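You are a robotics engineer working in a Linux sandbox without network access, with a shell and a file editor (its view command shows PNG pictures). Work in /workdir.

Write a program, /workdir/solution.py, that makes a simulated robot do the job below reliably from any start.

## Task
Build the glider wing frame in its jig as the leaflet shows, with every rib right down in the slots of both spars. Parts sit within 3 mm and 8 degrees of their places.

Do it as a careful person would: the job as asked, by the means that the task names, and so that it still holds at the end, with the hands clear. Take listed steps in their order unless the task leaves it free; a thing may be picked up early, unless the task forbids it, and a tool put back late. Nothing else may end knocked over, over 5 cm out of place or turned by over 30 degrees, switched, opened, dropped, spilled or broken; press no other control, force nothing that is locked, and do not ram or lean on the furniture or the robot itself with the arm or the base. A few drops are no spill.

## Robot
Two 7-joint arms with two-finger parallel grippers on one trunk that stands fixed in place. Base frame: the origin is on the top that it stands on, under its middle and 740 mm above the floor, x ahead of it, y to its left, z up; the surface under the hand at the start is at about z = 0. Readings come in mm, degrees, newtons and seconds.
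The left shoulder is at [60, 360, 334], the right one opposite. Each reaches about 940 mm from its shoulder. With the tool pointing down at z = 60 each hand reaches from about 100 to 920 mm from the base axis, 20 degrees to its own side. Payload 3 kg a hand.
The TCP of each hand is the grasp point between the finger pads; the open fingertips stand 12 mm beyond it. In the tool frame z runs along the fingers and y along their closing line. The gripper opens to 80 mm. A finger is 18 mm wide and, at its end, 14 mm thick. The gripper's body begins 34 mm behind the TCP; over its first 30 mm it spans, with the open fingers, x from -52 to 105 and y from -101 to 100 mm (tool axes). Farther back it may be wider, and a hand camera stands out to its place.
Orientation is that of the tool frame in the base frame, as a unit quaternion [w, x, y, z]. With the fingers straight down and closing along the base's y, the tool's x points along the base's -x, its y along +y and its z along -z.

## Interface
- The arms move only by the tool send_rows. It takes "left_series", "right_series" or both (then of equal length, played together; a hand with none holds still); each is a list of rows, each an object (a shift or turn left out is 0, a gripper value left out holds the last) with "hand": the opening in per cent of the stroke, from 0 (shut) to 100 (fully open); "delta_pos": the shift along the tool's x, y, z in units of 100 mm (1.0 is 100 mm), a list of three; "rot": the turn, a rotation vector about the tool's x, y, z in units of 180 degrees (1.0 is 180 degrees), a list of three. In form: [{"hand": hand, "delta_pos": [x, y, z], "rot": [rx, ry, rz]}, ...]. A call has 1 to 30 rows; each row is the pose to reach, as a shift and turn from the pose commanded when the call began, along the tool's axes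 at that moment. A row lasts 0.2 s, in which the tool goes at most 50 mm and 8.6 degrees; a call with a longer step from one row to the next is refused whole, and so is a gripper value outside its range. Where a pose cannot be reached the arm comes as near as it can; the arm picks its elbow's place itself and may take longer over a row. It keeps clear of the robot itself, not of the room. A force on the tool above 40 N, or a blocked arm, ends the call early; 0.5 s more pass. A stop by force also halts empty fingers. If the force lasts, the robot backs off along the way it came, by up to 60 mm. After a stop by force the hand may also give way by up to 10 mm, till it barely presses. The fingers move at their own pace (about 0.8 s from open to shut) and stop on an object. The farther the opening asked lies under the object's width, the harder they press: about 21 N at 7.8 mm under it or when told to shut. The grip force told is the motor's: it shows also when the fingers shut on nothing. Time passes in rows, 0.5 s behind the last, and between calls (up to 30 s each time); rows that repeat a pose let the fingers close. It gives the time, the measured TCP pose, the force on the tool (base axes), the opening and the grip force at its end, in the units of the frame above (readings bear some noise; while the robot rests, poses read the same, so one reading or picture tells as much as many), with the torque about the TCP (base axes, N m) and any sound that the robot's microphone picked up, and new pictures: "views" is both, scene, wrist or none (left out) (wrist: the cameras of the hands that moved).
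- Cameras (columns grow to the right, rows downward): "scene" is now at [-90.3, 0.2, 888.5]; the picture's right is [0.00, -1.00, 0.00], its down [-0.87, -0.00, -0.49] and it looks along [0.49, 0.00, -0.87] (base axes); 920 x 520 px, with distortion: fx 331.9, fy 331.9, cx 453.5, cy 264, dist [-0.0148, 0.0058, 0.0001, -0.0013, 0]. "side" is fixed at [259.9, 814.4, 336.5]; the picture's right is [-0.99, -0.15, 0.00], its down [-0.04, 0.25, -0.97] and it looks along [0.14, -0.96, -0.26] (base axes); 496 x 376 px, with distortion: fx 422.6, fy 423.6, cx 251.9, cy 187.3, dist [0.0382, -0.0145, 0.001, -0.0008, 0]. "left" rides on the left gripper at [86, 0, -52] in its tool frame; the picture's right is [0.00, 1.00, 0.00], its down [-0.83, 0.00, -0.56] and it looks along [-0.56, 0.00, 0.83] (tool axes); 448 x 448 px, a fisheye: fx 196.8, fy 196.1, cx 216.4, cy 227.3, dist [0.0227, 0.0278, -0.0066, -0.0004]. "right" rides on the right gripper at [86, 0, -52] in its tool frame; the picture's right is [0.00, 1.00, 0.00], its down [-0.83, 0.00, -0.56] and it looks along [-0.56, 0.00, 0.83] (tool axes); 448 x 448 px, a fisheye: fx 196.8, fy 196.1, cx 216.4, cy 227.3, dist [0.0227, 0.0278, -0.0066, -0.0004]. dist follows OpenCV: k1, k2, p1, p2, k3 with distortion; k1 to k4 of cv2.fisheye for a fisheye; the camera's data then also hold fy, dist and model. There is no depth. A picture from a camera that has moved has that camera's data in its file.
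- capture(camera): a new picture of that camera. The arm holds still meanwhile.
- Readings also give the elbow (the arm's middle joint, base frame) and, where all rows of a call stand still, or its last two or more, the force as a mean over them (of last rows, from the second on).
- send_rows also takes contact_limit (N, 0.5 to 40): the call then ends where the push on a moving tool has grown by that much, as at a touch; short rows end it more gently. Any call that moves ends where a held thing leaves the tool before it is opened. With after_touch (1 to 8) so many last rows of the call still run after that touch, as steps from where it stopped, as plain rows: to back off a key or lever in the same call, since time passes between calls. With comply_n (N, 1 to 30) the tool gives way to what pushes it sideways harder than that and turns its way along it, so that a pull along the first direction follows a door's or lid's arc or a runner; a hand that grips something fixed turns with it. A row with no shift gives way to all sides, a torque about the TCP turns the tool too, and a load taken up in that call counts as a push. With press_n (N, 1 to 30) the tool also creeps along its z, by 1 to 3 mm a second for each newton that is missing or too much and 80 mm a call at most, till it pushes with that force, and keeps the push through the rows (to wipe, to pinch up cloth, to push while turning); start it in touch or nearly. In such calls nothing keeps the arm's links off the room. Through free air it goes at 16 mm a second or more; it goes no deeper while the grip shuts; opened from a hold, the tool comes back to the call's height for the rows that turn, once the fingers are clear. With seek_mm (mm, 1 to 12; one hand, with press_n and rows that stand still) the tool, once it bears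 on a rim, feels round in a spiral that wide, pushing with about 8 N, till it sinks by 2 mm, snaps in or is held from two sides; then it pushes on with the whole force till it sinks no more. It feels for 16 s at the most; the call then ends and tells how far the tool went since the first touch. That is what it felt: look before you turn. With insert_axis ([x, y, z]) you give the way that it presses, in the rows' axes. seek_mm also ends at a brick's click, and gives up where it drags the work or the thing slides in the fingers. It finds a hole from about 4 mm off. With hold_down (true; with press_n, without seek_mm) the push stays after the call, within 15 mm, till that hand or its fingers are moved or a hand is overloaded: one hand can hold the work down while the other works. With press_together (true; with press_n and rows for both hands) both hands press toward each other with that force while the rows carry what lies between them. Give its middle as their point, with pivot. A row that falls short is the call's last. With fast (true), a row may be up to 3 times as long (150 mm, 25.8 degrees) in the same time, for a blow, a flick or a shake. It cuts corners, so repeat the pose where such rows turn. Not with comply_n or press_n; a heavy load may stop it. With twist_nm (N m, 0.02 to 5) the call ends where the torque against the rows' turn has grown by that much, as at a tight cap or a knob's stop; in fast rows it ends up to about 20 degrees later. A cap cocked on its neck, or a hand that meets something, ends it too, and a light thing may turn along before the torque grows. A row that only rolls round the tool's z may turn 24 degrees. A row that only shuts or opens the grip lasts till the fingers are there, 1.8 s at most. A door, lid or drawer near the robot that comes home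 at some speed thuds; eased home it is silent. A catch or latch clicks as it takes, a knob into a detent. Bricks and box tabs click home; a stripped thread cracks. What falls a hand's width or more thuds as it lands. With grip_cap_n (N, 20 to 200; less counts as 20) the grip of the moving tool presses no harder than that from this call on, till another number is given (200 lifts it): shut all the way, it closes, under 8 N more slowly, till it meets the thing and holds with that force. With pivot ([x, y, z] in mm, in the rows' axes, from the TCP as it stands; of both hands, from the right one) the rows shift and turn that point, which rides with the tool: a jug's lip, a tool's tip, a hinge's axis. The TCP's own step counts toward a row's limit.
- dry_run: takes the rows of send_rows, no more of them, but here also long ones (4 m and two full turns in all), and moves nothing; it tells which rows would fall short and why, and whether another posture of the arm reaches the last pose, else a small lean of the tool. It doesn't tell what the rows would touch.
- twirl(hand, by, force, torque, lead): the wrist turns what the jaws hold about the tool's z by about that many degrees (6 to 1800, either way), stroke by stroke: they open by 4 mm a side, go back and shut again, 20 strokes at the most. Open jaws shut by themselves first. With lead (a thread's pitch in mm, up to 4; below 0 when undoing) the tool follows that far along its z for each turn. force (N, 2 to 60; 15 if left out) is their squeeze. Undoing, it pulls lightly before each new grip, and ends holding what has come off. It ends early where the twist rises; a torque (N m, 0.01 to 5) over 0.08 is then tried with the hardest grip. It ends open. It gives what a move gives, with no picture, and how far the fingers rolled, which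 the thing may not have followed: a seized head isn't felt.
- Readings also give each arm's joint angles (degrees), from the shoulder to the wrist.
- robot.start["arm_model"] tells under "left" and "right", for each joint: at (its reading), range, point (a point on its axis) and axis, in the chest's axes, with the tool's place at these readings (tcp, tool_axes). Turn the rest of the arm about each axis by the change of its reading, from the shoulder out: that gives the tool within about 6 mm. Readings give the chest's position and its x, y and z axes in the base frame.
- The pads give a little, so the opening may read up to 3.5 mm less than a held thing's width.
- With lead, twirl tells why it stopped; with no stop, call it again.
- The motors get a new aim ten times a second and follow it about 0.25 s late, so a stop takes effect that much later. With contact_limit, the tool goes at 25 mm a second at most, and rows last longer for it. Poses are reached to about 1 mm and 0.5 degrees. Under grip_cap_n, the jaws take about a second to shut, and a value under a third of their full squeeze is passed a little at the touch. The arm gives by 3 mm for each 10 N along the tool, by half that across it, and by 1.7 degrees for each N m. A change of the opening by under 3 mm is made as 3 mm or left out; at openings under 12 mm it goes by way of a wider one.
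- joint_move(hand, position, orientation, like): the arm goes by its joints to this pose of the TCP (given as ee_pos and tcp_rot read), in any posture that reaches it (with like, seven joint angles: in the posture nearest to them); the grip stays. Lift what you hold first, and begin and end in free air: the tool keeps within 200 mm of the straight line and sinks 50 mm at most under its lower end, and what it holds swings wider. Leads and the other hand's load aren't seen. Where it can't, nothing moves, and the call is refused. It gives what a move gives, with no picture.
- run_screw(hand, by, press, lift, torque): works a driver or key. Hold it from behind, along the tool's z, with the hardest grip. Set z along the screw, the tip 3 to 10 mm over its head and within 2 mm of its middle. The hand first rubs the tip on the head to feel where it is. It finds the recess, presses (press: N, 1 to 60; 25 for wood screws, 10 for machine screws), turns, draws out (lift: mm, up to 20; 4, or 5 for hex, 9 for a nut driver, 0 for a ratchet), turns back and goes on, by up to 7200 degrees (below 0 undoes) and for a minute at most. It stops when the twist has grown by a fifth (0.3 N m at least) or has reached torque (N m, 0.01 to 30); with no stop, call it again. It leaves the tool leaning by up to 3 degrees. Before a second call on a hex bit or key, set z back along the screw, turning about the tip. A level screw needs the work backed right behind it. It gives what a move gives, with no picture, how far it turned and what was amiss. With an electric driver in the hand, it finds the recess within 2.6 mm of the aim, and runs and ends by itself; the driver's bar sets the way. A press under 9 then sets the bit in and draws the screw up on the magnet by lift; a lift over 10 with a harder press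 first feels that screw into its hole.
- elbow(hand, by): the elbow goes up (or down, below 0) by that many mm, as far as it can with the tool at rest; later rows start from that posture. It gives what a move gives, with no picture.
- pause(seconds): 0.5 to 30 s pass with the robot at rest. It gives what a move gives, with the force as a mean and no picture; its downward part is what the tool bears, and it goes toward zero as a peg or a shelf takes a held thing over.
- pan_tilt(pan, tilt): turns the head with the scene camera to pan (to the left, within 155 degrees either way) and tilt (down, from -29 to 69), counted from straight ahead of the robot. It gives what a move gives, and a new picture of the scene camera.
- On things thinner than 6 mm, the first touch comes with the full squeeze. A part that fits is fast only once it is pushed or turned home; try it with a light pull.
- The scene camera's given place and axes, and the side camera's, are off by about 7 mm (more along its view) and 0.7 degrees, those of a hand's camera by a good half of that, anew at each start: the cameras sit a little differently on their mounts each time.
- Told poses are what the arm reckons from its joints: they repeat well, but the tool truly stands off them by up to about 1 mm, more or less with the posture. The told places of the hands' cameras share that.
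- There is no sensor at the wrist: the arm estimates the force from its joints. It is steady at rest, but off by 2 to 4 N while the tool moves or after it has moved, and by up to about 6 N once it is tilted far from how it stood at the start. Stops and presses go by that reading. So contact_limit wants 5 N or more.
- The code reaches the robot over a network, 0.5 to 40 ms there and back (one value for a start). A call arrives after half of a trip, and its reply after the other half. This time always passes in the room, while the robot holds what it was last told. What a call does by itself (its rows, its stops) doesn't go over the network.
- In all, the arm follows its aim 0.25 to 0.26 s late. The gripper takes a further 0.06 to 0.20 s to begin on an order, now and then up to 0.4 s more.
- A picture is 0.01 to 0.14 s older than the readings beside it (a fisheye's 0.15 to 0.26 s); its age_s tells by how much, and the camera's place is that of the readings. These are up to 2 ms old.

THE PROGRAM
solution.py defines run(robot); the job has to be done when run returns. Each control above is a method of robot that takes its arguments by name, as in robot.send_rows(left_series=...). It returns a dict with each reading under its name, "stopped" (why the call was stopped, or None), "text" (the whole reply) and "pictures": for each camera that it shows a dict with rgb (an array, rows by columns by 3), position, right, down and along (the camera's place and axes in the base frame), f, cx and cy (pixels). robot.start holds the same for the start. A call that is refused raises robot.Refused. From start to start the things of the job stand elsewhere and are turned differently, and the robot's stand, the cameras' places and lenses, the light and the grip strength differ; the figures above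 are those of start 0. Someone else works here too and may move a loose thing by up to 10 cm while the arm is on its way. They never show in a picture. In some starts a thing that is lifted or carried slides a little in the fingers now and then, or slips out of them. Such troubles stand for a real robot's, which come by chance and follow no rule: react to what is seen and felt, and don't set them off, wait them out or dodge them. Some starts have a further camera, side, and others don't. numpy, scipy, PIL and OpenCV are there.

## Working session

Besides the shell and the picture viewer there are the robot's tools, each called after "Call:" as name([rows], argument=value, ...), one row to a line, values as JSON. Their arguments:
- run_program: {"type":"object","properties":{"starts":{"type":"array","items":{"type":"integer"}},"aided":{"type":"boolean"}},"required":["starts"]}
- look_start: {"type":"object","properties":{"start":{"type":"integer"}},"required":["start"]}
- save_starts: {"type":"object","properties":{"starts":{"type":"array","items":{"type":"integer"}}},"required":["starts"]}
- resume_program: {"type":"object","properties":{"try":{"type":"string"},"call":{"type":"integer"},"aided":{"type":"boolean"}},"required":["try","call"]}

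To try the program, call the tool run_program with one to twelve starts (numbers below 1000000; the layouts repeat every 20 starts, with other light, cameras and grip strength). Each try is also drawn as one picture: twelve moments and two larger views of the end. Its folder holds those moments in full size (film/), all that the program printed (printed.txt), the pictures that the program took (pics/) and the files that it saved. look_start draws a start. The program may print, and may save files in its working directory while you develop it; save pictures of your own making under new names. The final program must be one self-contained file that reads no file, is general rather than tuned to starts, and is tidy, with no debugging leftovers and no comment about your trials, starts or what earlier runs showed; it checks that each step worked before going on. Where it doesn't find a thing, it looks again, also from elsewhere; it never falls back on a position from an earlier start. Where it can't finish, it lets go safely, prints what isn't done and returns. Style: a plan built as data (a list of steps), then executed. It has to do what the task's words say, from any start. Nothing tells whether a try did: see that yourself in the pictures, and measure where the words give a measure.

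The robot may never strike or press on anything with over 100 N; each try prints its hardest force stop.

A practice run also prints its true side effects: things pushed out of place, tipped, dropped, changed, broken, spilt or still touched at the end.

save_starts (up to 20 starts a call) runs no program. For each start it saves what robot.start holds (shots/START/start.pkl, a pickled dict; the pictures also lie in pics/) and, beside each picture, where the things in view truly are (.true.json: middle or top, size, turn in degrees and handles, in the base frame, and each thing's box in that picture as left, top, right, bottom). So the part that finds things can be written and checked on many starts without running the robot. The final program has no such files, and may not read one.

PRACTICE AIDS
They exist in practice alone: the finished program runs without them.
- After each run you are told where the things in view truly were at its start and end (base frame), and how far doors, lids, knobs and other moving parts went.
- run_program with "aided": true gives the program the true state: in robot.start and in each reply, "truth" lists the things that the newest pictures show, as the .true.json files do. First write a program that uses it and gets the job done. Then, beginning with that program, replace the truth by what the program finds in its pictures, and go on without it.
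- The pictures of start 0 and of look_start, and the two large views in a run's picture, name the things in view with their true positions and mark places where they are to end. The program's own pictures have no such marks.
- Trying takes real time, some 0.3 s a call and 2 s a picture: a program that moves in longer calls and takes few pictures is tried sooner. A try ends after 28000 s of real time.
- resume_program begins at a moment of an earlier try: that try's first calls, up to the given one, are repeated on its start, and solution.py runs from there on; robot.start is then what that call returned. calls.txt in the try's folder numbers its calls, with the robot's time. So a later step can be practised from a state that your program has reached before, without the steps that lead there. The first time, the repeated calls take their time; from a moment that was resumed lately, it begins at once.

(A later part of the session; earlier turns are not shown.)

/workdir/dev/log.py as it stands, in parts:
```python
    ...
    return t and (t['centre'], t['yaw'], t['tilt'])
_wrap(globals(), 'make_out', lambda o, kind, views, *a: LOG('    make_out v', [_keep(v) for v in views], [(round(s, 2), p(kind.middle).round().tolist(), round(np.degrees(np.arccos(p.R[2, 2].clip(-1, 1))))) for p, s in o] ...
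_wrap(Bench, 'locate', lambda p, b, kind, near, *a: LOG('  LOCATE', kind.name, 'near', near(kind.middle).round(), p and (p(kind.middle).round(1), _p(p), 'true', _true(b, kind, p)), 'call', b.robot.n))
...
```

Call:
run_program(starts=[0,2], aided=true)

```text
start 0: the program ran to its end; ended at 1738 s after 997 calls; force stops 2, the hardest at 42 N; side effects: none; picture: runs/049_start0/film.png
truly, at the start (base frame, mm): main spar middle [521.0, -55.0, 20.0], turned -90.0 degrees; rear spar middle [485.0, -55.0, 17.0], turned -90.0 degrees; wing rib middle [367.0, 290.0, 22.0], turned -90.0 degrees; wing rib middle [375.0, 245.0, 24.0], turned -90.0 degrees; wing rib middle [371.0, 200.0, 23.0], turned -90.0 degrees; wing rib middle [371.0, -310.0, 23.0], turned -90.0 degrees; wing rib middle [367.0, -355.0, 22.0], turned -90.0 degrees; wing rib middle [375.0, -400.0, 24.0], turned -90.0 degrees; carbon tube middle [449.0, -55.0, 14.0], turned -90.0 degrees; servo saddle middle [614.0, -390.0, 20.0], turned -166.0 degrees; leaflet middle [649.0, -71.0, 133.0], turned -90.0 degrees; balsa carton middle [500.0, 420.0, 30.0], turned 0.0 degrees; film carton middle [500.0, -530.0, 30.0], turned 180.0 degrees
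truly, at the end (base frame, mm): main spar middle [255.0, -55.0, 19.0], turned -90.0 degrees; rear spar middle [317.0, -55.0, 16.0], turned -90.0 degrees; wing rib middle [287.0, -205.0, 23.0], turned -90.0 degrees; wing rib middle [295.0, -85.0, 25.0], turned -90.0 degrees; wing rib middle [291.0, -145.0, 24.0], turned -90.0 degrees; wing rib middle [291.0, 35.0, 24.0], turned -90.0 degrees; wing rib middle [287.0, 95.0, 23.0], turned -90.0 degrees; wing rib middle [295.0, -25.0, 25.0], turned -90.0 degrees; carbon tube middle [277.0, -55.0, 32.0], turned 90.0 degrees; servo saddle middle [317.0, -56.0, 29.0], turned -90.0 degrees; film carton middle [500.0, -530.0, 30.0], turned 180.0 degrees; balsa carton middle [500.0, 420.0, 30.0], turned 0.0 degrees; leaflet middle [649.0, -71.0, 133.0], turned -90.0 degrees; clip-in motor middle [525.0, 666.0, 35.0], turned -90.0 degrees
rear spar into the jig: dropped on purpose
right orange rib into both spars: dropped on purpose
left orange rib into both spars: dropped on purpose
right white rib into both spars: dropped on purpose
right blue rib into both spars: dropped on purpose
left blue rib into both spars: dropped on purpose
carbon tube into the notches: the fingers have missed the carbon tube
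carbon tube into the notches: dropped on purpose
servo saddle astride the rear spar: dropped on purpose
servo saddle astride the rear spar: the right hand did not arrive (stopped in row 5 (right hand): the arm was blocked (forearm on something outside); the commanded pose is now the measured one)
The wing frame is built.

start 2: the program ran to its end; ended at 1236 s after 397 calls; force stops 6, the hardest at 51 N; side effects: none; picture: runs/049_start2/film.png
truly, at the start (base frame, mm): main spar middle [521.0, -105.0, 20.0], turned -90.0 degrees; rear spar middle [485.0, -105.0, 17.0], turned -90.0 degrees; wing rib middle [367.0, 240.0, 22.0], turned -90.0 degrees; wing rib middle [375.0, 195.0, 24.0], turned -90.0 degrees; wing rib middle [371.0, 150.0, 23.0], turned -90.0 degrees; wing rib middle [371.0, -360.0, 23.0], turned -90.0 degrees; wing rib middle [367.0, -405.0, 22.0], turned -90.0 degrees; wing rib middle [375.0, -450.0, 24.0], turned -90.0 degrees; carbon tube middle [449.0, -105.0, 14.0], turned -90.0 degrees; servo saddle middle [582.0, -460.0, 20.0], turned -132.0 degrees; leaflet middle [644.0, -97.0, 133.0], turned -91.0 degrees; balsa carton middle [500.0, 370.0, 30.0], turned 0.0 degrees; film carton middle [500.0, -580.0, 30.0], turned -180.0 degrees
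truly, at the end (base frame, mm): main spar middle [421.0, -106.0, 3.0], turned -90.0 degrees; rear spar middle [317.0, -105.0, 16.0], turned -90.0 degrees; wing rib middle [367.0, 240.0, 22.0], turned -90.0 degrees; wing rib middle [375.0, 195.0, 24.0], turned -90.0 degrees; wing rib middle [371.0, 150.0, 23.0], turned -90.0 degrees; wing rib middle [371.0, -360.0, 23.0], turned -90.0 degrees; wing rib middle [367.0, -405.0, 22.0], turned -90.0 degrees; wing rib middle [375.0, -450.0, 24.0], turned -90.0 degrees; carbon tube middle [449.0, -105.0, 14.0], turned -90.0 degrees; servo saddle middle [582.0, -460.0, 20.0], turned -132.0 degrees; film carton middle [500.0, -580.0, 30.0], turned -180.0 degrees; balsa carton middle [500.0, 370.0, 30.0], turned 0.0 degrees; leaflet middle [644.0, -97.0, 133.0], turned -91.0 degrees; clip-in motor middle [524.0, 616.0, 35.0], turned -90.0 degrees
rear spar into the jig: dropped on purpose
main spar into the jig: dropped on purpose
main spar into the jig: the left hand did not arrive (out of reach)
main spar into the jig: there is no room to take the main spar
main spar into the jig: the left hand did not arrive (out of reach)
main spar into the jig: the right hand did not arrive (out of reach)
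main spar into the jig: there is no room to take the main spar
main spar into the jig: there is no room to take the main spar
main spar into the jig: the right hand did not arrive (out of reach)
main spar into the jig: the left hand did not arrive (out of reach)
main spar into the jig: there is no room to take the main spar
main spar into the jig: there is no room to take the main spar
main spar into the jig: the left hand did not arrive (out of reach)
Not done: main spar into the jig; right orange rib into both spars; left orange rib into both spars; right white rib into both spars; left white rib into both spars; right blue rib into both spars; left blue rib into both spars; every rib right down; carbon tube into the notches; servo saddle astride the rear spar; hands clear
```

```bash
cd /workdir && grep -vE "refine|press |lines|home|stock|grasp|bias|leaflet" runs/049_start0/log.txt | cut -c1-260 | head -150
```

```text
   0.0 STEP find the jig call 0 cpu 1
   1.1 STEP draw the hands back call 1 cpu 1
   6.1 STEP calibrate the left hand's camera call 4 cpu 2
  27.8 STEP calibrate the right hand's camera call 15 cpu 3
  49.2 STEP calibrate the head's camera call 26 cpu 3
  51.6 STEP find the parts call 28 cpu 5
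  54.0 STEP rear spar into the jig call 29 cpu 8
  74.1   took rear spar gap 4.5 slip [-0.31  0.   -0.35  0.    0.28  0.  ] call 38
  78.9 TROUBLE dropped on purpose
  85.3 STEP rear spar into the jig call 44 cpu 11
  98.8     make_out v [12, 13] [(np.float64(0.69), [317.0, -55.0, 16.0], 0), (np.float64(0.69), [317.0, -55.0, 16.0], 0), (np.float64(0.69), [317.0, -55.0, 16.0], 1), (np.float64(0.6), [317.0, -54.0, 16.0], 179)]
 119.7     make_out v [12, 13, 14, 15] [(np.float64(0.69), [317.0, -55.0, 16.0], 0), (np.float64(0.68), [317.0, -55.0, 16.0], 0), (np.float64(0.56), [318.0, -55.0, 18.0], 123), (np.float64(0.47), [317.0, -56.0, 13.0], 45)]
 119.7   LOCATE rear spar near [316. -55.  16.] (array([316.9, -54.9,  16.1]), '[316.9 -54.9   9.1][-0.3 -0.2 90. ]', 'true', ([317.0, -55.0, 16.0], -90.0, 0)) call 55
 138.9   took rear spar gap 4.5 slip [0.56 0.   0.32 0.   0.18 0.  ] call 62
 157.6   check rear spar off -0.5
 157.6 STEP main spar into the jig call 77 cpu 26
 181.3   took main spar gap 4.5 slip [ 0.31  0.   -0.23  0.    0.04  0.  ] call 88
 202.2   check main spar off 0.4
 202.2 STEP right orange rib into both spars call 104 cpu 30
 226.5   took orange rib gap 5.9 slip [ 0.42  0.    0.02  0.   -0.02  0.  ] call 115
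 228.8    !! moved wing rib [375.0, 245.0, 68.0] -90.0 -> [362.0, 71.0, 24.0] 180.0 90
 228.8 TROUBLE dropped on purpose
 233.8 STEP right orange rib into both spars call 118 cpu 35
 243.5     make_out v [25, 26] [(np.float64(0.97), [362.0, 71.0, 25.0], 90), (np.float64(0.97), [362.0, 71.0, 25.0], 90), (np.float64(0.97), [362.0, 71.0, 25.0], 90), (np.float64(0.96), [362.0, 71.0, 25.0], 90)]
 256.5     make_out v [25, 26, 27, 28] [(np.float64(0.98), [362.0, 71.0, 25.0], 90), (np.float64(0.98), [362.0, 71.0, 25.0], 90), (np.float64(0.98), [362.0, 71.0, 25.0], 90), (np.float64(0.98), [362.0, 71.0, 25.0], 90)]
 256.5   LOCATE orange rib near [343.  86.  24.] (array([361.7,  70.9,  24.7]), '[326.1  94.8  26.2][ 89.8   2.2 -12.8]', 'true', ([362.0, 71.0, 24.0], 180.0, 90)) call 127
 256.5     improvise [362.  71.  25.] ('right', '[368.1  71.3  28.5][  0.2  -2.2 167.2] open 37 w 27.3 held [46.   4.  13.7][ 90.   0. 180.]')
 281.4    !! moved wing rib [362.0, 71.0, 24.0] 180.0 -> [362.0, 71.0, 40.0] -179.0 90
 282.3    !! moved wing rib [362.0, 71.0, 40.0] -179.0 -> [362.0, 70.0, 69.0] -179.0 90
 282.3   took orange rib gap 26.9 slip [-0.53  0.    0.59  0.   -0.04 -0.  ] call 135
 285.4    !! moved wing rib [362.0, 70.0, 69.0] -179.0 -> [384.0, -28.0, 138.0] -180.0 44
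 300.0   HANDED to left gap 5.3 call 143
 304.2    !! moved wing rib [384.0, -28.0, 138.0] -180.0 -> [350.0, 163.0, 60.0] 90.0 0
 308.4    !! moved wing rib [350.0, 163.0, 60.0] 90.0 -> [350.0, 162.0, 16.0] 90.0 0
 308.4    ## call 145 stopped in row 16 (left hand): the force on the tool changed by as much as was asked; the commanded pose now lies on the row's line, as far along as the tool got []
 311.3   ASIDE [388.9 163.4  44.7][ -0.1   0.1 180. ] call 147
 318.9     make_out v [29, 30] [(np.float64(0.93), [349.0, 162.0, 15.0], 1), (np.float64(0.92), [349.0, 162.0, 15.0], 1), (np.float64(0.55), [351.0, 159.0, 7.0], 113), (np.float64(0.54), [351.0, 159.0, 8.0], 113)]
 333.1     make_out v [29, 30, 31, 32] [(np.float64(0.93), [349.0, 162.0, 16.0], 1), (np.float64(0.93), [349.0, 162.0, 16.0], 1), (np.float64(0.56), [351.0, 159.0, 8.0], 114), (np.float64(0.56), [351.0, 159.0, 8.0], 114)]
 333.1   LOCATE orange rib near [349. 163.  24.] (array([349.3, 162.3,  15.6]), '[389.3 162.3   0. ][   0.5   -0.1 -179.8]', 'true', ([350.0, 162.0, 16.0], 90.0, 0)) call 155
 356.9   took orange rib gap 5.9 slip [ 0.14  0.   -0.26  0.    0.01  0.  ] call 162
 373.6   level [ 3.4 -0.  29.9][ 0. 14.  0.]
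 426.0 STEP left orange rib into both spars call 218 cpu 74
 452.8    !! moved wing rib [375.0, -400.0, 38.0] -90.0 -> [378.0, -400.0, 24.0] -90.0 0
 452.8 TROUBLE dropped on purpose
 457.9 STEP left orange rib into both spars call 237 cpu 78
 466.5     make_out v [37, 38] [(np.float64(0.88), [378.0, -400.0, 23.0], 0), (np.float64(0.88), [378.0, -400.0, 23.0], 0), (np.float64(0.88), [378.0, -400.0, 23.0], 0), (np.float64(0.58), [376.0, -392.0, 12.0], 120)]
 479.5     make_out v [37, 38, 39, 40] [(np.float64(0.88), [378.0, -400.0, 23.0], 0), (np.float64(0.88), [378.0, -400.0, 23.0], 0), (np.float64(0.88), [378.0, -400.0, 23.0], 0), (np.float64(0.54), [382.0, -396.0, 17.0], 122)]
 479.5   LOCATE orange rib near [ 375. -400.   24.] (array([ 377.6, -400. ,   23.4]), '[ 337.6 -400.1    7.9][ 0.1 -0.   0.1]', 'true', ([378.0, -400.0, 24.0], -90.0, 0)) call 248
 500.9   took orange rib gap 5.9 slip [-0.44  0.   -0.09  0.   -0.17  0.  ] call 256
 517.3   level [ 4.   0.  30.4][ 0.  14.2 -0. ]
 567.8 STEP right white rib into both spars call 312 cpu 97
 591.3   took white rib gap 5.9 slip [-0.22  0.    0.08  0.   -0.04  0.  ] call 323
 593.3    !! moved wing rib [371.0, 199.0, 68.0] -90.0 -> [367.0, 83.0, 30.0] -91.0 9
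 593.3 TROUBLE dropped on purpose
 598.1 STEP right white rib into both spars call 326 cpu 102
 607.0     make_out v [45, 46] [(np.float64(0.47), [355.0, 83.0, 34.0], 5), (np.float64(0.4), [365.0, 82.0, 38.0], 179), (np.float64(0.34), [337.0, 151.0, 25.0], 30), (np.float64(0.34), [352.0, 83.0, 45.0], 4)]
 619.0     make_out v [47, 48] [(np.float64(0.84), [367.0, 83.0, 30.0], 9), (np.float64(0.54), [358.0, 83.0, 33.0], 7), (np.float64(0.39), [374.0, 79.0, 33.0], 147), (np.float64(0.36), [354.0, 82.0, 33.0], 31)]
 619.0   LOCATE white rib near [360. 145.  23.] (array([366.8,  82.7,  30.4]), '[329.   83.6  21.6][-0.1  8.8 -1.4]', 'true', ([367.0, 83.0, 30.0], -91.0, 9)) call 335
 633.3    !! moved carbon tube [449.0, -55.0, 14.0] -90.0 -> [453.0, -55.0, 19.0] -91.0 27
 634.4    !! moved carbon tube [453.0, -55.0, 19.0] -91.0 -> [459.0, -56.0, 16.0] -95.0 37
 634.4   took white rib gap 5.6 slip [-0.32  0.   -0.54  0.    0.02  0.  ] call 342
 645.5   level [ 3.8  0.  30.6][ 0. 14.  0.]
 697.6 STEP left white rib into both spars call 396 cpu 115
 717.5   took white rib gap 5.9 slip [-0.43  0.   -0.09  0.   -0.02  0.  ] call 407
 730.9   level [ 4.  -0.  29.9][-0. 14.  0.]
 782.0 STEP right blue rib into both spars call 462 cpu 119
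 806.0   took blue rib gap 5.6 slip [-0.13  0.    0.12  0.   -0.12  0.  ] call 473
 808.5    !! moved wing rib [367.0, 290.0, 67.0] -90.0 -> [355.0, 94.0, 21.0] -2.0 90
 808.5 TROUBLE dropped on purpose
 814.5 STEP right blue rib into both spars call 477 cpu 123
 824.1     make_out v [56, 57] [(np.float64(0.94), [354.0, 94.0, 21.0], 90), (np.float64(0.94), [354.0, 94.0, 21.0], 91), (np.float64(0.89), [354.0, 94.0, 21.0], 90), (np.float64(0.66), [354.0, 94.0, 21.0], 61)]
 836.4     make_out v [56, 57, 58, 59] [(np.float64(0.96), [354.0, 94.0, 21.0], 90), (np.float64(0.96), [354.0, 94.0, 21.0], 90), (np.float64(0.94), [354.0, 94.0, 21.0], 90), (np.float64(0.93), [354.0, 94.0, 21.0], 91)]
 836.4   LOCATE blue rib near [339.  93.  22.] (array([354.4,  94.1,  20.7]), '[321.9  83.   25.6][-90.4   8.7  -4.2]', 'true', ([355.0, 94.0, 21.0], -2.0, 90)) call 486
 836.4     improvise [354.  94.  21.] ('right', '[364.7  91.8  23.2][  0.4  -8.7 175.8] open 34 w 23.7 held [42.  -4.  11.9][ -90.    0. -180.]')
 861.5    !! moved wing rib [355.0, 94.0, 21.0] -2.0 -> [354.0, 94.0, 36.0] -2.0 90
 862.4    !! moved wing rib [354.0, 94.0, 36.0] -2.0 -> [354.0, 94.0, 65.0] -1.0 90
 862.4   took blue rib gap 22.7 slip [ 0.18  0.   -0.66  0.   -0.34  0.  ] call 495
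 865.7    !! moved wing rib [354.0, 94.0, 65.0] -1.0 -> [379.0, -25.0, 141.0] -180.0 45
 885.2   HANDED to left gap 5.3 call 504
 888.6    !! moved wing rib [379.0, -25.0, 141.0] -180.0 -> [349.0, 163.0, 59.0] -90.0 1
 892.8    !! moved wing rib [349.0, 163.0, 59.0] -90.0 -> [350.0, 163.0, 14.0] -90.0 0
 892.8    ## call 506 stopped in row 16 (left hand): the force on the tool changed by as much as was asked; the commanded pose now lies on the row's line, as far along as the tool got []
 895.8   ASIDE [317.3 162.9  44.1][-0.1  0.1 -0. ] call 508
 905.4     make_out v [60, 61] [(np.float64(0.95), [350.0, 163.0, 14.0], 0), (np.float64(0.95), [350.0, 163.0, 14.0], 0), (np.float64(0.6), [348.0, 167.0, 8.0], 124), (np.float64(0.6), [348.0, 167.0, 8.0], 124)]
 916.7     make_out v [60, 61, 62, 63] [(np.float64(0.95), [350.0, 163.0, 14.0], 0), (np.float64(0.94), [350.0, 163.0, 14.0], 0), (np.float64(0.59), [348.0, 167.0, 8.0], 124), (np.float64(0.59), [348.0, 167.0, 8.0], 124)]
 916.7   LOCATE blue rib near [349. 163.  22.] (array([349.6, 163. ,  13.9]), '[317.6 162.8   0.4][-0.1 -0.1  0.3]', 'true', ([350.0, 163.0, 14.0], -90.0, 0)) call 517
 935.8   took blue rib gap 5.6 slip [ 0.9   0.    0.1   0.   -0.02  0.  ] call 524
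 950.0   level [ 2.6 -0.  29.9][ 0. 14.  0.]
 972.5    !! moved main spar [255.0, -55.0, 19.0] -90.0 -> [256.0, -56.0, 22.0] -90.0 6
 972.5    !! moved wing rib [291.0, 35.0, 23.0] -90.0 -> [292.0, 34.0, 27.0] -90.0 2
 972.5    !! moved wing rib [295.0, -25.0, 24.0] -90.0 -> [296.0, -26.0, 27.0] -90.0 2
 973.9    !! moved main spar [256.0, -56.0, 22.0] -90.0 -> [255.0, -55.0, 19.0] -90.0 4
 973.9    !! moved wing rib [292.0, 34.0, 27.0] -90.0 -> [291.0, 35.0, 24.0] -90.0 0
1004.0 STEP left blue rib into both spars call 581 cpu 155
1024.5   took blue rib gap 5.6 slip [ 0.06  0.   -0.23  0.   -0.03  0.  ] call 592
1026.5    !! moved wing rib [367.0, -356.0, 66.0] -90.0 -> [370.0, -274.0, 11.0] 73.0 172
1026.5 TROUBLE dropped on purpose
1030.7 STEP left blue rib into both spars call 595 cpu 159
1039.5     make_out v [68, 69] [(np.float64(0.84), [369.0, -273.0, 11.0], 174), (np.float64(0.57), [372.0, -269.0, 12.0], 125), (np.float64(0.55), [372.0, -269.0, 12.0], 126), (np.float64(0.54), [367.0, -278.0, 9.0], 113)]
1049.9     make_out v [68, 69, 70, 71] [(np.float64(0.88), [370.0, -273.0, 11.0], 174), (np.float64(0.88), [370.0, -273.0, 11.0], 174), (np.float64(0.54), [372.0, -269.0, 12.0], 125), (np.float64(0.54), [372.0, -269.0, 12.0], 126)]
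1049.9   LOCATE blue rib near [ 350. -246.   22.] (array([ 369.6, -273.4,   10.7]), '[ 340.7 -264.3   27.6][179.2   6.2 -17. ]', 'true', ([370.0, -274.0, 11.0], 73.0, 172)) call 605
1049.9     improvise [ 370. -273.   11.] ('left', '[ 380.7 -276.5   24. ][  0.8  -6.2 163. ] open 16 w 6.0 held [42.  0. -1.][180.   0. 180.]')
1074.3    !! moved wing rib [370.0, -274.0, 11.0] 73.0 -> [370.0, -273.0, 25.0] 73.0 174
1075.4    !! moved wing rib [370.0, -273.0, 25.0] 73.0 -> [370.0, -273.0, 56.0] 73.0 174
1075.4   took blue rib gap 5.3 slip [-1.02  0.   -0.15  0.   -0.2   0.  ] call 613
1079.1    !! moved wing rib [370.0, -273.0, 56.0] 73.0 -> [377.0, 24.0, 138.0] 180.0 135
1094.0   HANDED to right gap 24.6 call 622
1097.1    !! moved wing rib [377.0, 24.0, 138.0] 180.0 -> [382.0, 24.0, 141.0] 0.0 45
1113.4   HANDED to left gap 5.3 call 631
1120.8    ## call 633 stopped in row 15 (left hand): the force on the tool changed by as much as was asked; the commanded pose now lies on the row's line, as far along as the tool got []
1123.7   ASIDE [381.  163.4  44.5][  0.    0.1 180. ] call 635
1129.6     make_out v [72, 73] [(np.float64(0.95), [349.0, 163.0, 14.0], 0), (np.float64(0.95), [349.0, 163.0, 14.0], 0), (np.float64(0.65), [352.0, 167.0, 9.0], 124), (np.float64(0.64), [351.0, 167.0, 9.0], 124)]
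1139.7     make_out v [72, 73, 74, 75] [(np.float64(0.95), [349.0, 163.0, 14.0], 0), (np.float64(0.95), [349.0, 163.0, 14.0], 0), (np.float64(0.65), [351.0, 166.0, 9.0], 124), (np.float64(0.65), [351.0, 166.0, 10.0], 124)]
1139.7   LOCATE blue rib near [349. 163.  22.] (array([348.6, 163. ,  13.8]), '[380.5 163.2   0.3][   0.1   -0.1 -179.6]', 'true', ([349.0, 163.0, 14.0], 90.0, 0)) call 643
1161.1   took blue rib gap 5.6 slip [ 0.71  0.    0.27  0.   -0.25  0.  ] call 650
1177.0   level [ 2.9  0.  29.9][ 0.  14.3 -0. ]
1200.9    !! moved main spar [255.0, -55.0, 19.0] -90.0 -> [256.0, -55.0, 23.0] -90.0 8
1200.9    !! moved wing rib [287.0, -205.0, 24.0] -90.0 -> [288.0, -205.0, 28.0] -89.0 4
1200.9    !! moved wing rib [296.0, -85.0, 24.0] -90.0 -> [296.0, -85.0, 28.0] -90.0 2
1200.9    !! moved wing rib [291.0, -145.0, 24.0] -90.0 -> [292.0, -145.0, 28.0] -90.0 3
1201.8    !! moved main spar [256.0, -55.0, 23.0] -90.0 -> [256.0, -55.0, 20.0] -90.0 5
1201.8    !! moved wing rib [288.0, -205.0, 28.0] -89.0 -> [287.0, -205.0, 24.0] -90.0 1
1201.8    !! moved wing rib [292.0, -145.0, 28.0] -90.0 -> [291.0, -145.0, 25.0] -90.0 1
1203.0    !! moved wing rib [296.0, -85.0, 28.0] -90.0 -> [295.0, -85.0, 25.0] -90.0 1
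1218.1    !! moved main spar [256.0, -55.0, 20.0] -90.0 -> [256.0, -55.0, 24.0] -90.0 8
1218.1    !! moved wing rib [287.0, -205.0, 24.0] -90.0 -> [288.0, -205.0, 29.0] -90.0 4
1218.1    !! moved wing rib [295.0, -85.0, 25.0] -90.0 -> [296.0, -85.0, 28.0] -90.0 2
1218.1    !! moved wing rib [291.0, -145.0, 25.0] -90.0 -> [292.0, -145.0, 29.0] -90.0 4
1219.6    !! moved main spar [256.0, -55.0, 24.0] -90.0 -> [255.0, -55.0, 19.0] -90.0 3
1219.6    !! moved wing rib [288.0, -205.0, 29.0] -90.0 -> [287.0, -205.0, 24.0] -90.0 1
1219.6    !! moved wing rib [292.0, -145.0, 29.0] -90.0 -> [291.0, -145.0, 25.0] -90.0 1
1219.6    ## call 697 stopped in row 4 (left hand): the force on the tool passed its limit at 42 N (the readings are from after the stop); the commanded pose is now the measured one []
1226.6    ## call 703 stopped in row 4 (left hand): the force on the tool passed its limit at 40 N (the readings are from after the stop); the commanded pose is now the measured one []
1241.3 STEP every rib right down call 715 cpu 190
1295.3    !! moved wing rib [296.0, -26.0, 27.0] -90.0 -> [295.0, -24.0, 25.0] -90.0 1
1390.2 STEP carbon tube into the notches call 838 cpu 190
1419.3     make_out v [80, 81] [(np.float64(0.96), [459.0, -55.0, 16.0], 128), (np.float64(0.95), [459.0, -55.0, 16.0], 142), (np.float64(0.95), [459.0, -55.0, 16.0], 52), (np.float64(0.95), [459.0, -55.0, 15.0], 37)]
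1439.0     make_out v [80, 81, 82, 83] [(np.float64(0.96), [459.0, -56.0, 15.0], 52), (np.float64(0.96), [459.0, -55.0, 15.0], 143), (np.float64(0.96), [459.0, -55.0, 15.0], 143), (np.float64(0.96), [459.0, -55.0, 15.0], 38)]
1439.0   LOCATE carbon tube near [464. -67.   7.] (array([458.9, -55.5,  15.4]), '[458.9 -55.5  11.4][ 0.   0.  85.5]', 'true', ([459.0, -56.0, 16.0], -95.0, 37)) call 855
1457.3 TROUBLE the fingers have missed the carbon tube
1463.8 STEP carbon tube into the notches call 864 cpu 207
1477.3     make_out v [85, 86] [(np.float64(0.95), [459.0, -55.0, 16.0], 146), (np.float64(0.95), [459.0, -55.0, 16.0], 56), (np.float64(0.92), [459.0, -55.0, 15.0], 118), (np.float64(0.92), [459.0, -55.0, 15.0], 118)]
1497.5     make_out v [85, 86, 87, 88] [(np.float64(0.95), [459.0, -56.0, 16.0], 54), (np.float64(0.95), [459.0, -55.0, 16.0], 145), (np.float64(0.95), [459.0, -55.0, 16.0], 146), (np.float64(0.95), [459.0, -55.0, 16.0], 146)]
1497.5   LOCATE carbon tube near [459. -56.  15.] (array([459.1, -55.5,  15.6]), '[459.1 -55.5  11.6][ 0.   0.2 85.5]', 'true', ([459.0, -56.0, 16.0], -95.0, 37)) call 875
1497.5     improvise [459. -56.  16.] ('right', '[461.7 -23.6  20.5][ 0.   0.2 85.5] open 18 w 8.0 held [32.  0.  9.][ 0. -0.  0.]')
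1525.1    !! moved carbon tube [459.0, -56.0, 16.0] -95.0 -> [459.0, -56.0, 31.0] -95.0 34
1526.0    !! moved carbon tube [459.0, -56.0, 31.0] -95.0 -> [459.0, -56.0, 61.0] -95.0 33
1526.0   took carbon tube gap 9.8 slip [-0.47  0.   -0.32  0.   -0.09  0.  ] call 884
1529.8    !! moved carbon tube [459.0, -56.0, 61.0] -95.0 -> [393.0, 59.0, 22.0] -153.0 22
1529.8 TROUBLE dropped on purpose
```

```bash
cd /workdir && grep -vE "refine|press |lines|home|stock|grasp|bias|leaflet" runs/049_start2/log.txt | cut -c1-300 | head -90
```

```text
   0.0 STEP find the jig call 0 cpu 1
   1.2 STEP draw the hands back call 1 cpu 1
   6.3 STEP calibrate the left hand's camera call 4 cpu 2
  27.4 STEP calibrate the right hand's camera call 14 cpu 3
  47.0 STEP calibrate the head's camera call 25 cpu 3
  49.4 STEP find the parts call 27 cpu 5
  51.7 STEP rear spar into the jig call 28 cpu 8
  74.0 TROUBLE dropped on purpose
  79.0 STEP rear spar into the jig call 39 cpu 11
  93.1     make_out v [12, 13] [(np.float64(0.72), [481.0, -105.0, 20.0], 1), (np.float64(0.71), [481.0, -105.0, 20.0], 1), (np.float64(0.59), [482.0, -109.0, 21.0], 117), (np.float64(0.5), [482.0, -107.0, 17.0], 30)]
 113.0     make_out v [12, 13, 14, 15] [(np.float64(0.72), [481.0, -105.0, 20.0], 1), (np.float64(0.72), [481.0, -105.0, 20.0], 1), (np.float64(0.59), [482.0, -110.0, 21.0], 117), (np.float64(0.58), [482.0, -110.0, 21.0], 117)]
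 113.0   LOCATE rear spar near [ 481. -104.   16.] (array([ 481.3, -105.3,   20. ]), '[ 481.3 -105.1   13. ][ -0.3   1.3 -88.1]', 'true', ([481.0, -105.0, 20.0], -88.0, 1)) call 49
 132.2   took rear spar gap 4.3 slip [-0.03  0.    0.76  0.    0.07  0.  ] call 56
 153.0   check rear spar off -0.1
 153.0 STEP main spar into the jig call 72 cpu 26
 175.1   took main spar gap 4.3 slip [-0.65  0.   -0.04  0.    0.38  0.  ] call 82
 176.7    !! moved main spar [499.0, -104.0, 61.0] -90.0 -> [421.0, -106.0, 3.0] -90.0 90
 176.7 TROUBLE dropped on purpose
 183.0 STEP main spar into the jig call 86 cpu 29
 196.8     make_out v [21, 22] [(np.float64(0.72), [422.0, -106.0, 3.0], 93), (np.float64(0.65), [421.0, -98.0, 7.0], 120), (np.float64(0.65), [420.0, -101.0, 6.0], 111), (np.float64(0.65), [421.0, -98.0, 7.0], 120)]
 217.3     make_out v [21, 22, 23, 24] [(np.float64(0.64), [421.0, -100.0, 7.0], 110), (np.float64(0.64), [421.0, -100.0, 6.0], 110), (np.float64(0.63), [421.0, -100.0, 6.0], 110), (np.float64(0.61), [420.0, -101.0, 5.0], 98)]
 217.3   LOCATE main spar near [ 446. -105.   19.] (array([ 420.7, -100.1,    6.5]), '[ 411.3 -100.1    9.9][110.1   0.1  89.9]', 'true', ([421.0, -106.0, 3.0], -90.0, 90)) call 97
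 217.3     improvise [ 421. -100.    7.] None
 217.3     improvise [421. -40.   7.] ('left', '[421.8 103.9  11.2][ -0.1  -0.1 -90.1] open 30 w 20.0 held [144.    5.1  10. ][ 90.   0. 180.]')
 245.8    ## call 104 stopped in row 5 (right hand): the force on the tool passed its limit at 49 N (the readings are from after the stop); the commanded pose is now the measured one []
 247.1   DRAGGED to [421. -40.   7.] [412.2 -40.1  24.3][-0.  -0.  -0.1] call 105
 262.1     make_out v [25, 26] [(np.float64(0.72), [422.0, -107.0, 3.0], 93), (np.float64(0.72), [422.0, -106.0, 3.0], 93), (np.float64(0.69), [421.0, -108.0, 6.0], 112), (np.float64(0.69), [421.0, -108.0, 6.0], 112)]
 281.1     make_out v [27, 28] [(np.float64(0.69), [421.0, -107.0, 7.0], 112), (np.float64(0.68), [421.0, -103.0, 7.0], 112), (np.float64(0.67), [421.0, -86.0, 7.0], 113), (np.float64(0.65), [421.0, -81.0, 7.0], 113)]
 281.1   LOCATE main spar near [421. -40.   7.] (array([ 420.9, -106.8,    6.8]), '[ 411.6 -106.8   10.5][112.1   0.   90. ]', 'true', ([421.0, -106.0, 3.0], -90.0, 90)) call 116
 281.1     improvise [ 421. -107.    7.] None
 281.1     improvise [421. -47.   7.] ('left', '[422.  113.2  11.7][ -2.1  -0.  -90. ] open 30 w 20.0 held [160.    5.1  10. ][ 90.   0. 180.]')
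 298.6 TROUBLE the left hand did not arrive (out of reach)
 305.1 STEP main spar into the jig call 123 cpu 60
 316.9     make_out v [29, 30] [(np.float64(0.77), [422.0, -106.0, 3.0], 91), (np.float64(0.7), [421.0, -107.0, 6.0], 112), (np.float64(0.7), [421.0, -107.0, 6.0], 112), (np.float64(0.65), [420.0, -105.0, 5.0], 97)]
 337.6     make_out v [31, 32] [(np.float64(0.7), [421.0, -104.0, 7.0], 111), (np.float64(0.69), [421.0, -97.0, 7.0], 111), (np.float64(0.68), [421.0, -97.0, 7.0], 111), (np.float64(0.68), [420.0, -85.0, 6.0], 106)]
 337.6   LOCATE main spar near [421. -47.   7.] (array([ 420.8, -104.5,    6.8]), '[ 411.4 -104.5   10.4][111.    0.1  89.9]', 'true', ([421.0, -106.0, 3.0], -90.0, 90)) call 134
 337.6     improvise [ 421. -104.    7.] None
 337.6     improvise [ 421. -164.    7.] ('right', '[ 422.  -322.8   13.2][ 1.  15.1 90.2] open 30 w 20.0 held [-158.3    6.4   10. ][-90.   0. -15.]')
 363.2   DRAGGED to [ 421. -164.    7.] [ 412.3 -164.5   24.7][-0.   0.  -0.1] call 141
 379.0     make_out v [33, 34] [(np.float64(0.72), [421.0, -104.0, 6.0], 113), (np.float64(0.72), [421.0, -105.0, 6.0], 113), (np.float64(0.72), [421.0, -104.0, 6.0], 113), (np.float64(0.69), [420.0, -106.0, 4.0], 96)]
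 400.5     make_out v [35, 36] [(np.float64(0.71), [421.0, -107.0, 7.0], 113), (np.float64(0.71), [421.0, -107.0, 7.0], 113), (np.float64(0.71), [421.0, -107.0, 7.0], 113), (np.float64(0.7), [421.0, -104.0, 7.0], 112)]
 400.5   LOCATE main spar near [ 421. -164.    7.] (array([ 421. , -106.8,    6.6]), '[ 411.8 -106.8   10.5][113.1  -0.   89.9]', 'true', ([421.0, -106.0, 3.0], -90.0, 90)) call 153
 400.5     improvise [ 421. -167.    7.] None
 400.5     improvise [ 481. -107.    7.] None
 400.5 TROUBLE there is no room to take the main spar
 417.5 STEP main spar into the jig call 156 cpu 89
 429.8     make_out v [37, 38] [(np.float64(0.69), [421.0, -101.0, 6.0], 112), (np.float64(0.69), [421.0, -98.0, 7.0], 114), (np.float64(0.69), [421.0, -106.0, 6.0], 111), (np.float64(0.68), [421.0, -97.0, 6.0], 113)]
 449.5     make_out v [37, 38, 39, 40] [(np.float64(0.69), [421.0, -96.0, 7.0], 114), (np.float64(0.68), [421.0, -98.0, 7.0], 114), (np.float64(0.68), [421.0, -98.0, 7.0], 114), (np.float64(0.68), [421.0, -102.0, 7.0], 114)]
 449.5   LOCATE main spar near [ 421. -107.    7.] (array([421. , -96.3,   6.6]), '[411.9 -96.3  10.7][114.    0.2  90. ]', 'true', ([421.0, -106.0, 3.0], -90.0, 90)) call 166
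 449.5     improvise [421. -96.   7.] None
 449.5     improvise [421. -36.   7.] ('left', '[422.1 107.7  10.2][  1.   -0.2 -90. ] open 27 w 20.0 held [144.    4.3  10. ][ 90.   0. 180.]')
 478.2    ## call 173 stopped in row 3 (right hand): the force on the tool passed its limit at 40 N (the readings are from after the stop); the commanded pose is now the measured one []
 479.5   DRAGGED to [421. -36.   7.] [412.9 -36.3  24.9][-0.  0. -0.] call 174
 496.2     make_out v [41, 42] [(np.float64(0.73), [422.0, -106.0, 3.0], 93), (np.float64(0.69), [421.0, -108.0, 6.0], 113), (np.float64(0.69), [421.0, -108.0, 6.0], 112), (np.float64(0.66), [421.0, -85.0, 6.0], 114)]
 516.5     make_out v [43, 44] [(np.float64(0.71), [421.0, -105.0, 6.0], 111), (np.float64(0.71), [421.0, -105.0, 6.0], 111), (np.float64(0.68), [421.0, -112.0, 6.0], 111), (np.float64(0.68), [421.0, -98.0, 6.0], 111)]
 516.5   LOCATE main spar near [421. -36.   7.] (array([ 420.9, -104.6,    6.4]), '[ 411.6 -104.6   10. ][110.9   0.1  89.9]', 'true', ([421.0, -106.0, 3.0], -90.0, 90)) call 186
 516.5     improvise [ 421. -105.    6.] None
 516.5     improvise [421. -45.   6.] ('left', '[422.4 115.4  11.2][ -0.9  -0.1 -90.1] open 30 w 20.0 held [160.    5.1  10. ][ 90.   0. 180.]')
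 530.3    ## call 188 stopped in row 12 (left hand): the force on the tool changed by as much as was asked; the commanded pose now lies on the row's line, as far along as the tool got []
 534.4 TROUBLE the left hand did not arrive (out of reach)
 541.0 STEP main spar into the jig call 193 cpu 120
 553.3     make_out v [45, 46] [(np.float64(0.73), [422.0, -106.0, 3.0], 93), (np.float64(0.69), [421.0, -108.0, 6.0], 113), (np.float64(0.68), [421.0, -108.0, 6.0], 113), (np.float64(0.68), [421.0, -101.0, 5.0], 109)]
 573.1     make_out v [47, 48] [(np.float64(0.69), [421.0, -108.0, 6.0], 111), (np.float64(0.68), [421.0, -108.0, 6.0], 111), (np.float64(0.68), [421.0, -108.0, 6.0], 111), (np.float64(0.66), [421.0, -81.0, 6.0], 111)]
 573.1   LOCATE main spar near [421. -45.   6.] (array([ 420.9, -107.9,    6.4]), '[ 411.5 -107.9    9.9][110.6   0.   89.9]', 'true', ([421.0, -106.0, 3.0], -90.0, 90)) call 203
 573.1     improvise [ 421. -108.    6.] None
 573.1     improvise [ 421. -168.    6.] ('right', '[ 422.2 -310.1   12.9][ 0.6 15.  90.1] open 44 w 20.0 held [-142.2    6.8   10. ][-90.   0. -15.]')
 601.4 TROUBLE the right hand did not arrive (out of reach)
 606.2 STEP main spar into the jig call 213 cpu 133
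 618.4     make_out v [49, 50] [(np.float64(0.7), [421.0, -103.0, 6.0], 112), (np.float64(0.69), [421.0, -103.0, 6.0], 112), (np.float64(0.69), [421.0, -103.0, 6.0], 111), (np.float64(0.67), [421.0, -87.0, 7.0], 112)]
 640.0     make_out v [51, 52] [(np.float64(0.69), [421.0, -105.0, 6.0], 113), (np.float64(0.69), [421.0, -105.0, 6.0], 113), (np.float64(0.69), [421.0, -105.0, 6.0], 113), (np.float64(0.68), [421.0, -85.0, 6.0], 112)]
 640.0   LOCATE main spar near [ 421. -168.    6.] (array([ 421. , -105.3,    6.4]), '[ 411.8 -105.3   10.3][112.7   0.   89.9]', 'true', ([421.0, -106.0, 3.0], -90.0, 90)) call 223
 640.0     improvise [ 421. -165.    6.] None
 640.0     improvise [ 481. -105.    6.] None
 640.0 TROUBLE there is no room to take the main spar
 656.9 STEP main spar into the jig call 226 cpu 149
 669.2     make_out v [53, 54] [(np.float64(0.7), [421.0, -106.0, 6.0], 112), (np.float64(0.7), [421.0, -103.0, 6.0], 112), (np.float64(0.7), [421.0, -106.0, 6.0], 112), (np.float64(0.66), [420.0, -103.0, 5.0], 100)]
 690.6     make_out v [53, 54, 55, 56] [(np.float64(0.7), [421.0, -103.0, 6.0], 112), (np.float64(0.69), [421.0, -103.0, 6.0], 112), (np.float64(0.69), [421.0, -103.0, 6.0], 112), (np.float64(0.69), [421.0, -102.0, 6.0], 112)]
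 690.6   LOCATE main spar near [ 421. -105.    6.] (array([ 420.9, -102.9,    6.3]), '[ 411.7 -102.9   10.1][112.4   0.1  90. ]', 'true', ([421.0, -106.0, 3.0], -90.0, 90)) call 237
 690.6     improvise [ 421. -103.    6.] None
 690.6     improvise [421. -43.   6.] ('left', '[422.2 101.1  11. ][ -2.4  -0.1 -90. ] open 27 w 20.0 held [144.    5.1  10. ][ 90.   0. 180.]')
 718.0    ## call 244 stopped in row 7 (right hand): the force on the tool passed its limit at 49 N (the readings are from after the stop); the commanded pose is now the measured one []
 719.1   DRAGGED to [421. -43.   6.] [412.7 -42.9  24.4][-0. -0. -0.] call 245
 734.8     make_out v [57, 58] [(np.float64(0.69), [422.0, -106.0, 3.0], 93), (np.float64(0.68), [420.0, -108.0, 5.0], 113), (np.float64(0.68), [420.0, -108.0, 5.0], 113), (np.float64(0.63), [419.0, -106.0, 4.0], 94)]
 755.1     make_out v [59, 60] [(np.float64(0.7), [421.0, -103.0, 6.0], 113), (np.float64(0.7), [421.0, -100.0, 6.0], 113), (np.float64(0.7), [421.0, -102.0, 6.0], 113), (np.float64(0.69), [421.0, -87.0, 6.0], 113)]
 755.1   LOCATE main spar near [421. -43.   6.] (array([ 420.9, -102.6,    6. ]), '[ 411.7 -102.6    9.9][112.9   0.1  90. ]', 'true', ([421.0, -106.0, 3.0], -90.0, 90)) call 257
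 755.1     improvise [ 421. -103.    6.] None
 755.1     improvise [421. -43.   6.] None
 755.1     improvise [ 421. -163.    6.] None
 755.1     improvise [ 481. -103.    6.] None
 755.1 TROUBLE there is no room to take the main spar
```

```bash
cd /workdir && sed -i 's/\[(round(s, 2), p(kind/[(round(float(s), 2), p(kind/' dev/log.py && awk '$1>1160 && $1<1245' runs/049_start0/log.txt | grep -v moved | cut -c1-250; awk '$1>1529' runs/049_start0/log.txt | grep -vE "refine|lines|stock|bias" | sed 's/np.float64//g' | cut -c1-250
```

```text
1161.1   took blue rib gap 5.6 slip [ 0.71  0.    0.27  0.   -0.25  0.  ] call 650
1175.9     press 269,107 -> 0.2 | 10.8/-0 8.0/0 4.8/0 2.6/0 0.4/4 0.2/12 0.4/0 | xy [ 0.61 -0.36]
1177.0   level [ 2.9  0.  29.9][ 0.  14.3 -0. ]
1179.3     refine blue rib v [77] [253.9  94.9  36.7][ 0.1 -6.1  0.4] step [ 0.06  0.03  0.06  0.05 -0.01  0.07] share 0.90
1179.3     refine frame v [77] [255.4 -55.2   9.1][ 0.   0.  -0.1] step [ 1.04 -0.17  0.07  0.    0.   -0.1 ] share 0.69
1179.3   home [255.8  94.8  39.1][-0.   8.3 -0.2] gap 5.6 call 663
1187.9     press 256,95 -> 4.9 | 19.1/-0 17.3/5 15.3/9 12.1/10 9.6/11 6.6/11 4.9/10 5.1/1 | xy [-0.35  0.23]
1201.8     press 318,100 -> 2.4 | 12.1/0 9.5/1 6.1/1 3.7/3 3.3/5 2.4/6 4.3/0 | xy [0.78 0.33]
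1211.5     press 251,100 -> 2.7 | 6.7/1 3.6/1 3.1/9 2.7/21 4.6/-0 | xy [ 0.28 -0.25]
1219.6    ## call 697 stopped in row 4 (left hand): the force on the tool passed its limit at 42 N (the readings are from after the stop); the commanded pose is now the measured one []
1220.3     press 318,100 -> 0.5 | 3.9/2 2.0/8 0.5/2 2.3/-0 | xy [-0.32 -0.67]
1226.6    ## call 703 stopped in row 4 (left hand): the force on the tool passed its limit at 40 N (the readings are from after the stop); the commanded pose is now the measured one []
1227.3     press 251,100 -> 0.7 | 2.5/-0 0.7/-1 2.9/-1 | xy [-0.02  0.45]
1239.5     press 318,100 -> -0.1 | 0.9/-0 0.2/8 0.0/17 -0.1/27 -0.1/29 2.0/-1 | xy [0.48 0.33]
1241.3 STEP every rib right down call 715 cpu 190
1529.8    !! moved carbon tube [459.0, -56.0, 61.0] -95.0 -> [393.0, 59.0, 22.0] -153.0 22
1529.8 TROUBLE dropped on purpose
1536.0 STEP carbon tube into the notches call 888 cpu 221
1542.3     make_out v [89, 90] [((0.64), [388.0, 55.0, 19.0], 153), ((0.64), [390.0, 58.0, 21.0], 97), ((0.63), [389.0, 56.0, 20.0], 61), ((0.53), [389.0, 57.0, 21.0], 140)]
1551.6     make_out v [89, 90, 91, 92] [((0.77), [391.0, 59.0, 21.0], 154), ((0.69), [391.0, 58.0, 22.0], 17), ((0.62), [391.0, 58.0, 21.0], 94), ((0.56), [389.0, 56.0, 20.0], 143)]
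1551.6   LOCATE carbon tube near [385.  75.  13.] (array([391.3,  58.8,  21.5]), '[390.9  58.6  17.5][ 0.   5.5 27.5]', 'true', ([393.0, 59.0, 22.0], -153.0, 22)) call 896
1551.6     grasp ('[392.2  59.3  32.4][ 0.   5.5 27.5]', 18)
1563.3     grasp ('[392.5  58.7  32.4][-0.   5.5 27.2]', 18)
1570.3   took carbon tube gap 7.3 slip [-0.01  0.    0.24  0.   -0.06  0.  ] call 903
1576.7   home [277.4 -54.5  43.1][ -0.    0.  -89.5] gap 7.3 call 906
1585.4     press 277,-55 -> -1.0 | 13.2/1 9.8/0 6.6/1 4.0/1 0.8/1 -1.0/3 -1.0/12 -1.0/1 | xy [-0.03 -0.56]
1592.8   check carbon tube off -2.5
1608.2   check carbon tube off 1.3
1623.5   check carbon tube off -0.3
1623.5 STEP servo saddle astride the rear spar call 935 cpu 237
1635.1     grasp ('[ 614.1 -389.2   34. ][ -0.  -10.   13.7]', 34)
1643.0     grasp ('[ 613.9 -388.9   34. ][ -0.  -10.   13.7]', 34)
1649.9   took servo saddle gap 12.0 slip [-0.27  0.   -0.1   0.    0.17  0.  ] call 949
1652.8    !! moved servo saddle [614.0, -390.0, 65.0] -166.0 -> [489.0, -235.0, 20.0] -153.0 0
1652.8 TROUBLE dropped on purpose
1654.5    ## call 951 stopped in row 5 (right hand): the arm was blocked (forearm on something outside); the commanded pose is now the measured one ['the right forearm leant on something, up to 47 N']
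1654.5 TROUBLE the right hand did not arrive (stopped in row 5 (right hand): the arm was blocked (forearm on something outside); the commanded pose is now the measured one)
1657.0    ## call 952 None ['the right forearm leant on something, up to 25 N']
1658.8 STEP servo saddle astride the rear spar call 953 cpu 240
1669.3    !! moved servo saddle [489.0, -235.0, 20.0] -153.0 -> [531.0, -317.0, 20.0] -154.0 0
1670.2     make_out v [100, 101] [((0.27), [525.0, -312.0, 42.0], 23), ((0.26), [527.0, -312.0, 27.0], 126), ((0.25), [529.0, -313.0, 22.0], 1), ((0.21), [521.0, -301.0, 36.0], 83)]
1685.0     make_out v [102, 103] [((0.75), [531.0, -316.0, 8.0], 1), ((0.74), [531.0, -316.0, 8.0], 1), ((0.74), [531.0, -316.0, 8.0], 1), ((0.72), [531.0, -316.0, 8.0], 1)]
1685.0   LOCATE servo saddle near [ 468. -225.   18.] (array([ 531.5, -316.3,    8.1]), '[ 531.3 -316.4   -0.4][   0.1   -1.  -154.5]', 'true', ([531.0, -317.0, 20.0], -154.0, 0)) call 963
1685.0     grasp ('[ 531.8 -316.1   33.6][ 0.   1.  25.5]', 34)
1700.3     grasp ('[ 531.8 -316.3   33.6][-0.   0.9 25.4]', 34)
1707.2   took servo saddle gap 12.0 slip [ 0.25  0.   -0.13  0.    0.09  0.  ] call 973
1713.1   home [316.9 -55.8  43.2][-0.1 -2.7 90.1] gap 12.0 call 977
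1725.7     press 317,-56 -> 0.6 | 24.3/1 21.2/0 18.6/-0 15.4/0 11.9/0 9.3/0 6.1/-0 3.3/-0 1.2/3 0.9/11 0.6/12 1.2/0 | xy [0.21 0.52]
1731.9   check servo saddle off -1.4
1731.9 STEP hands clear call 994 cpu 260
1737.6 END cpu 260
```

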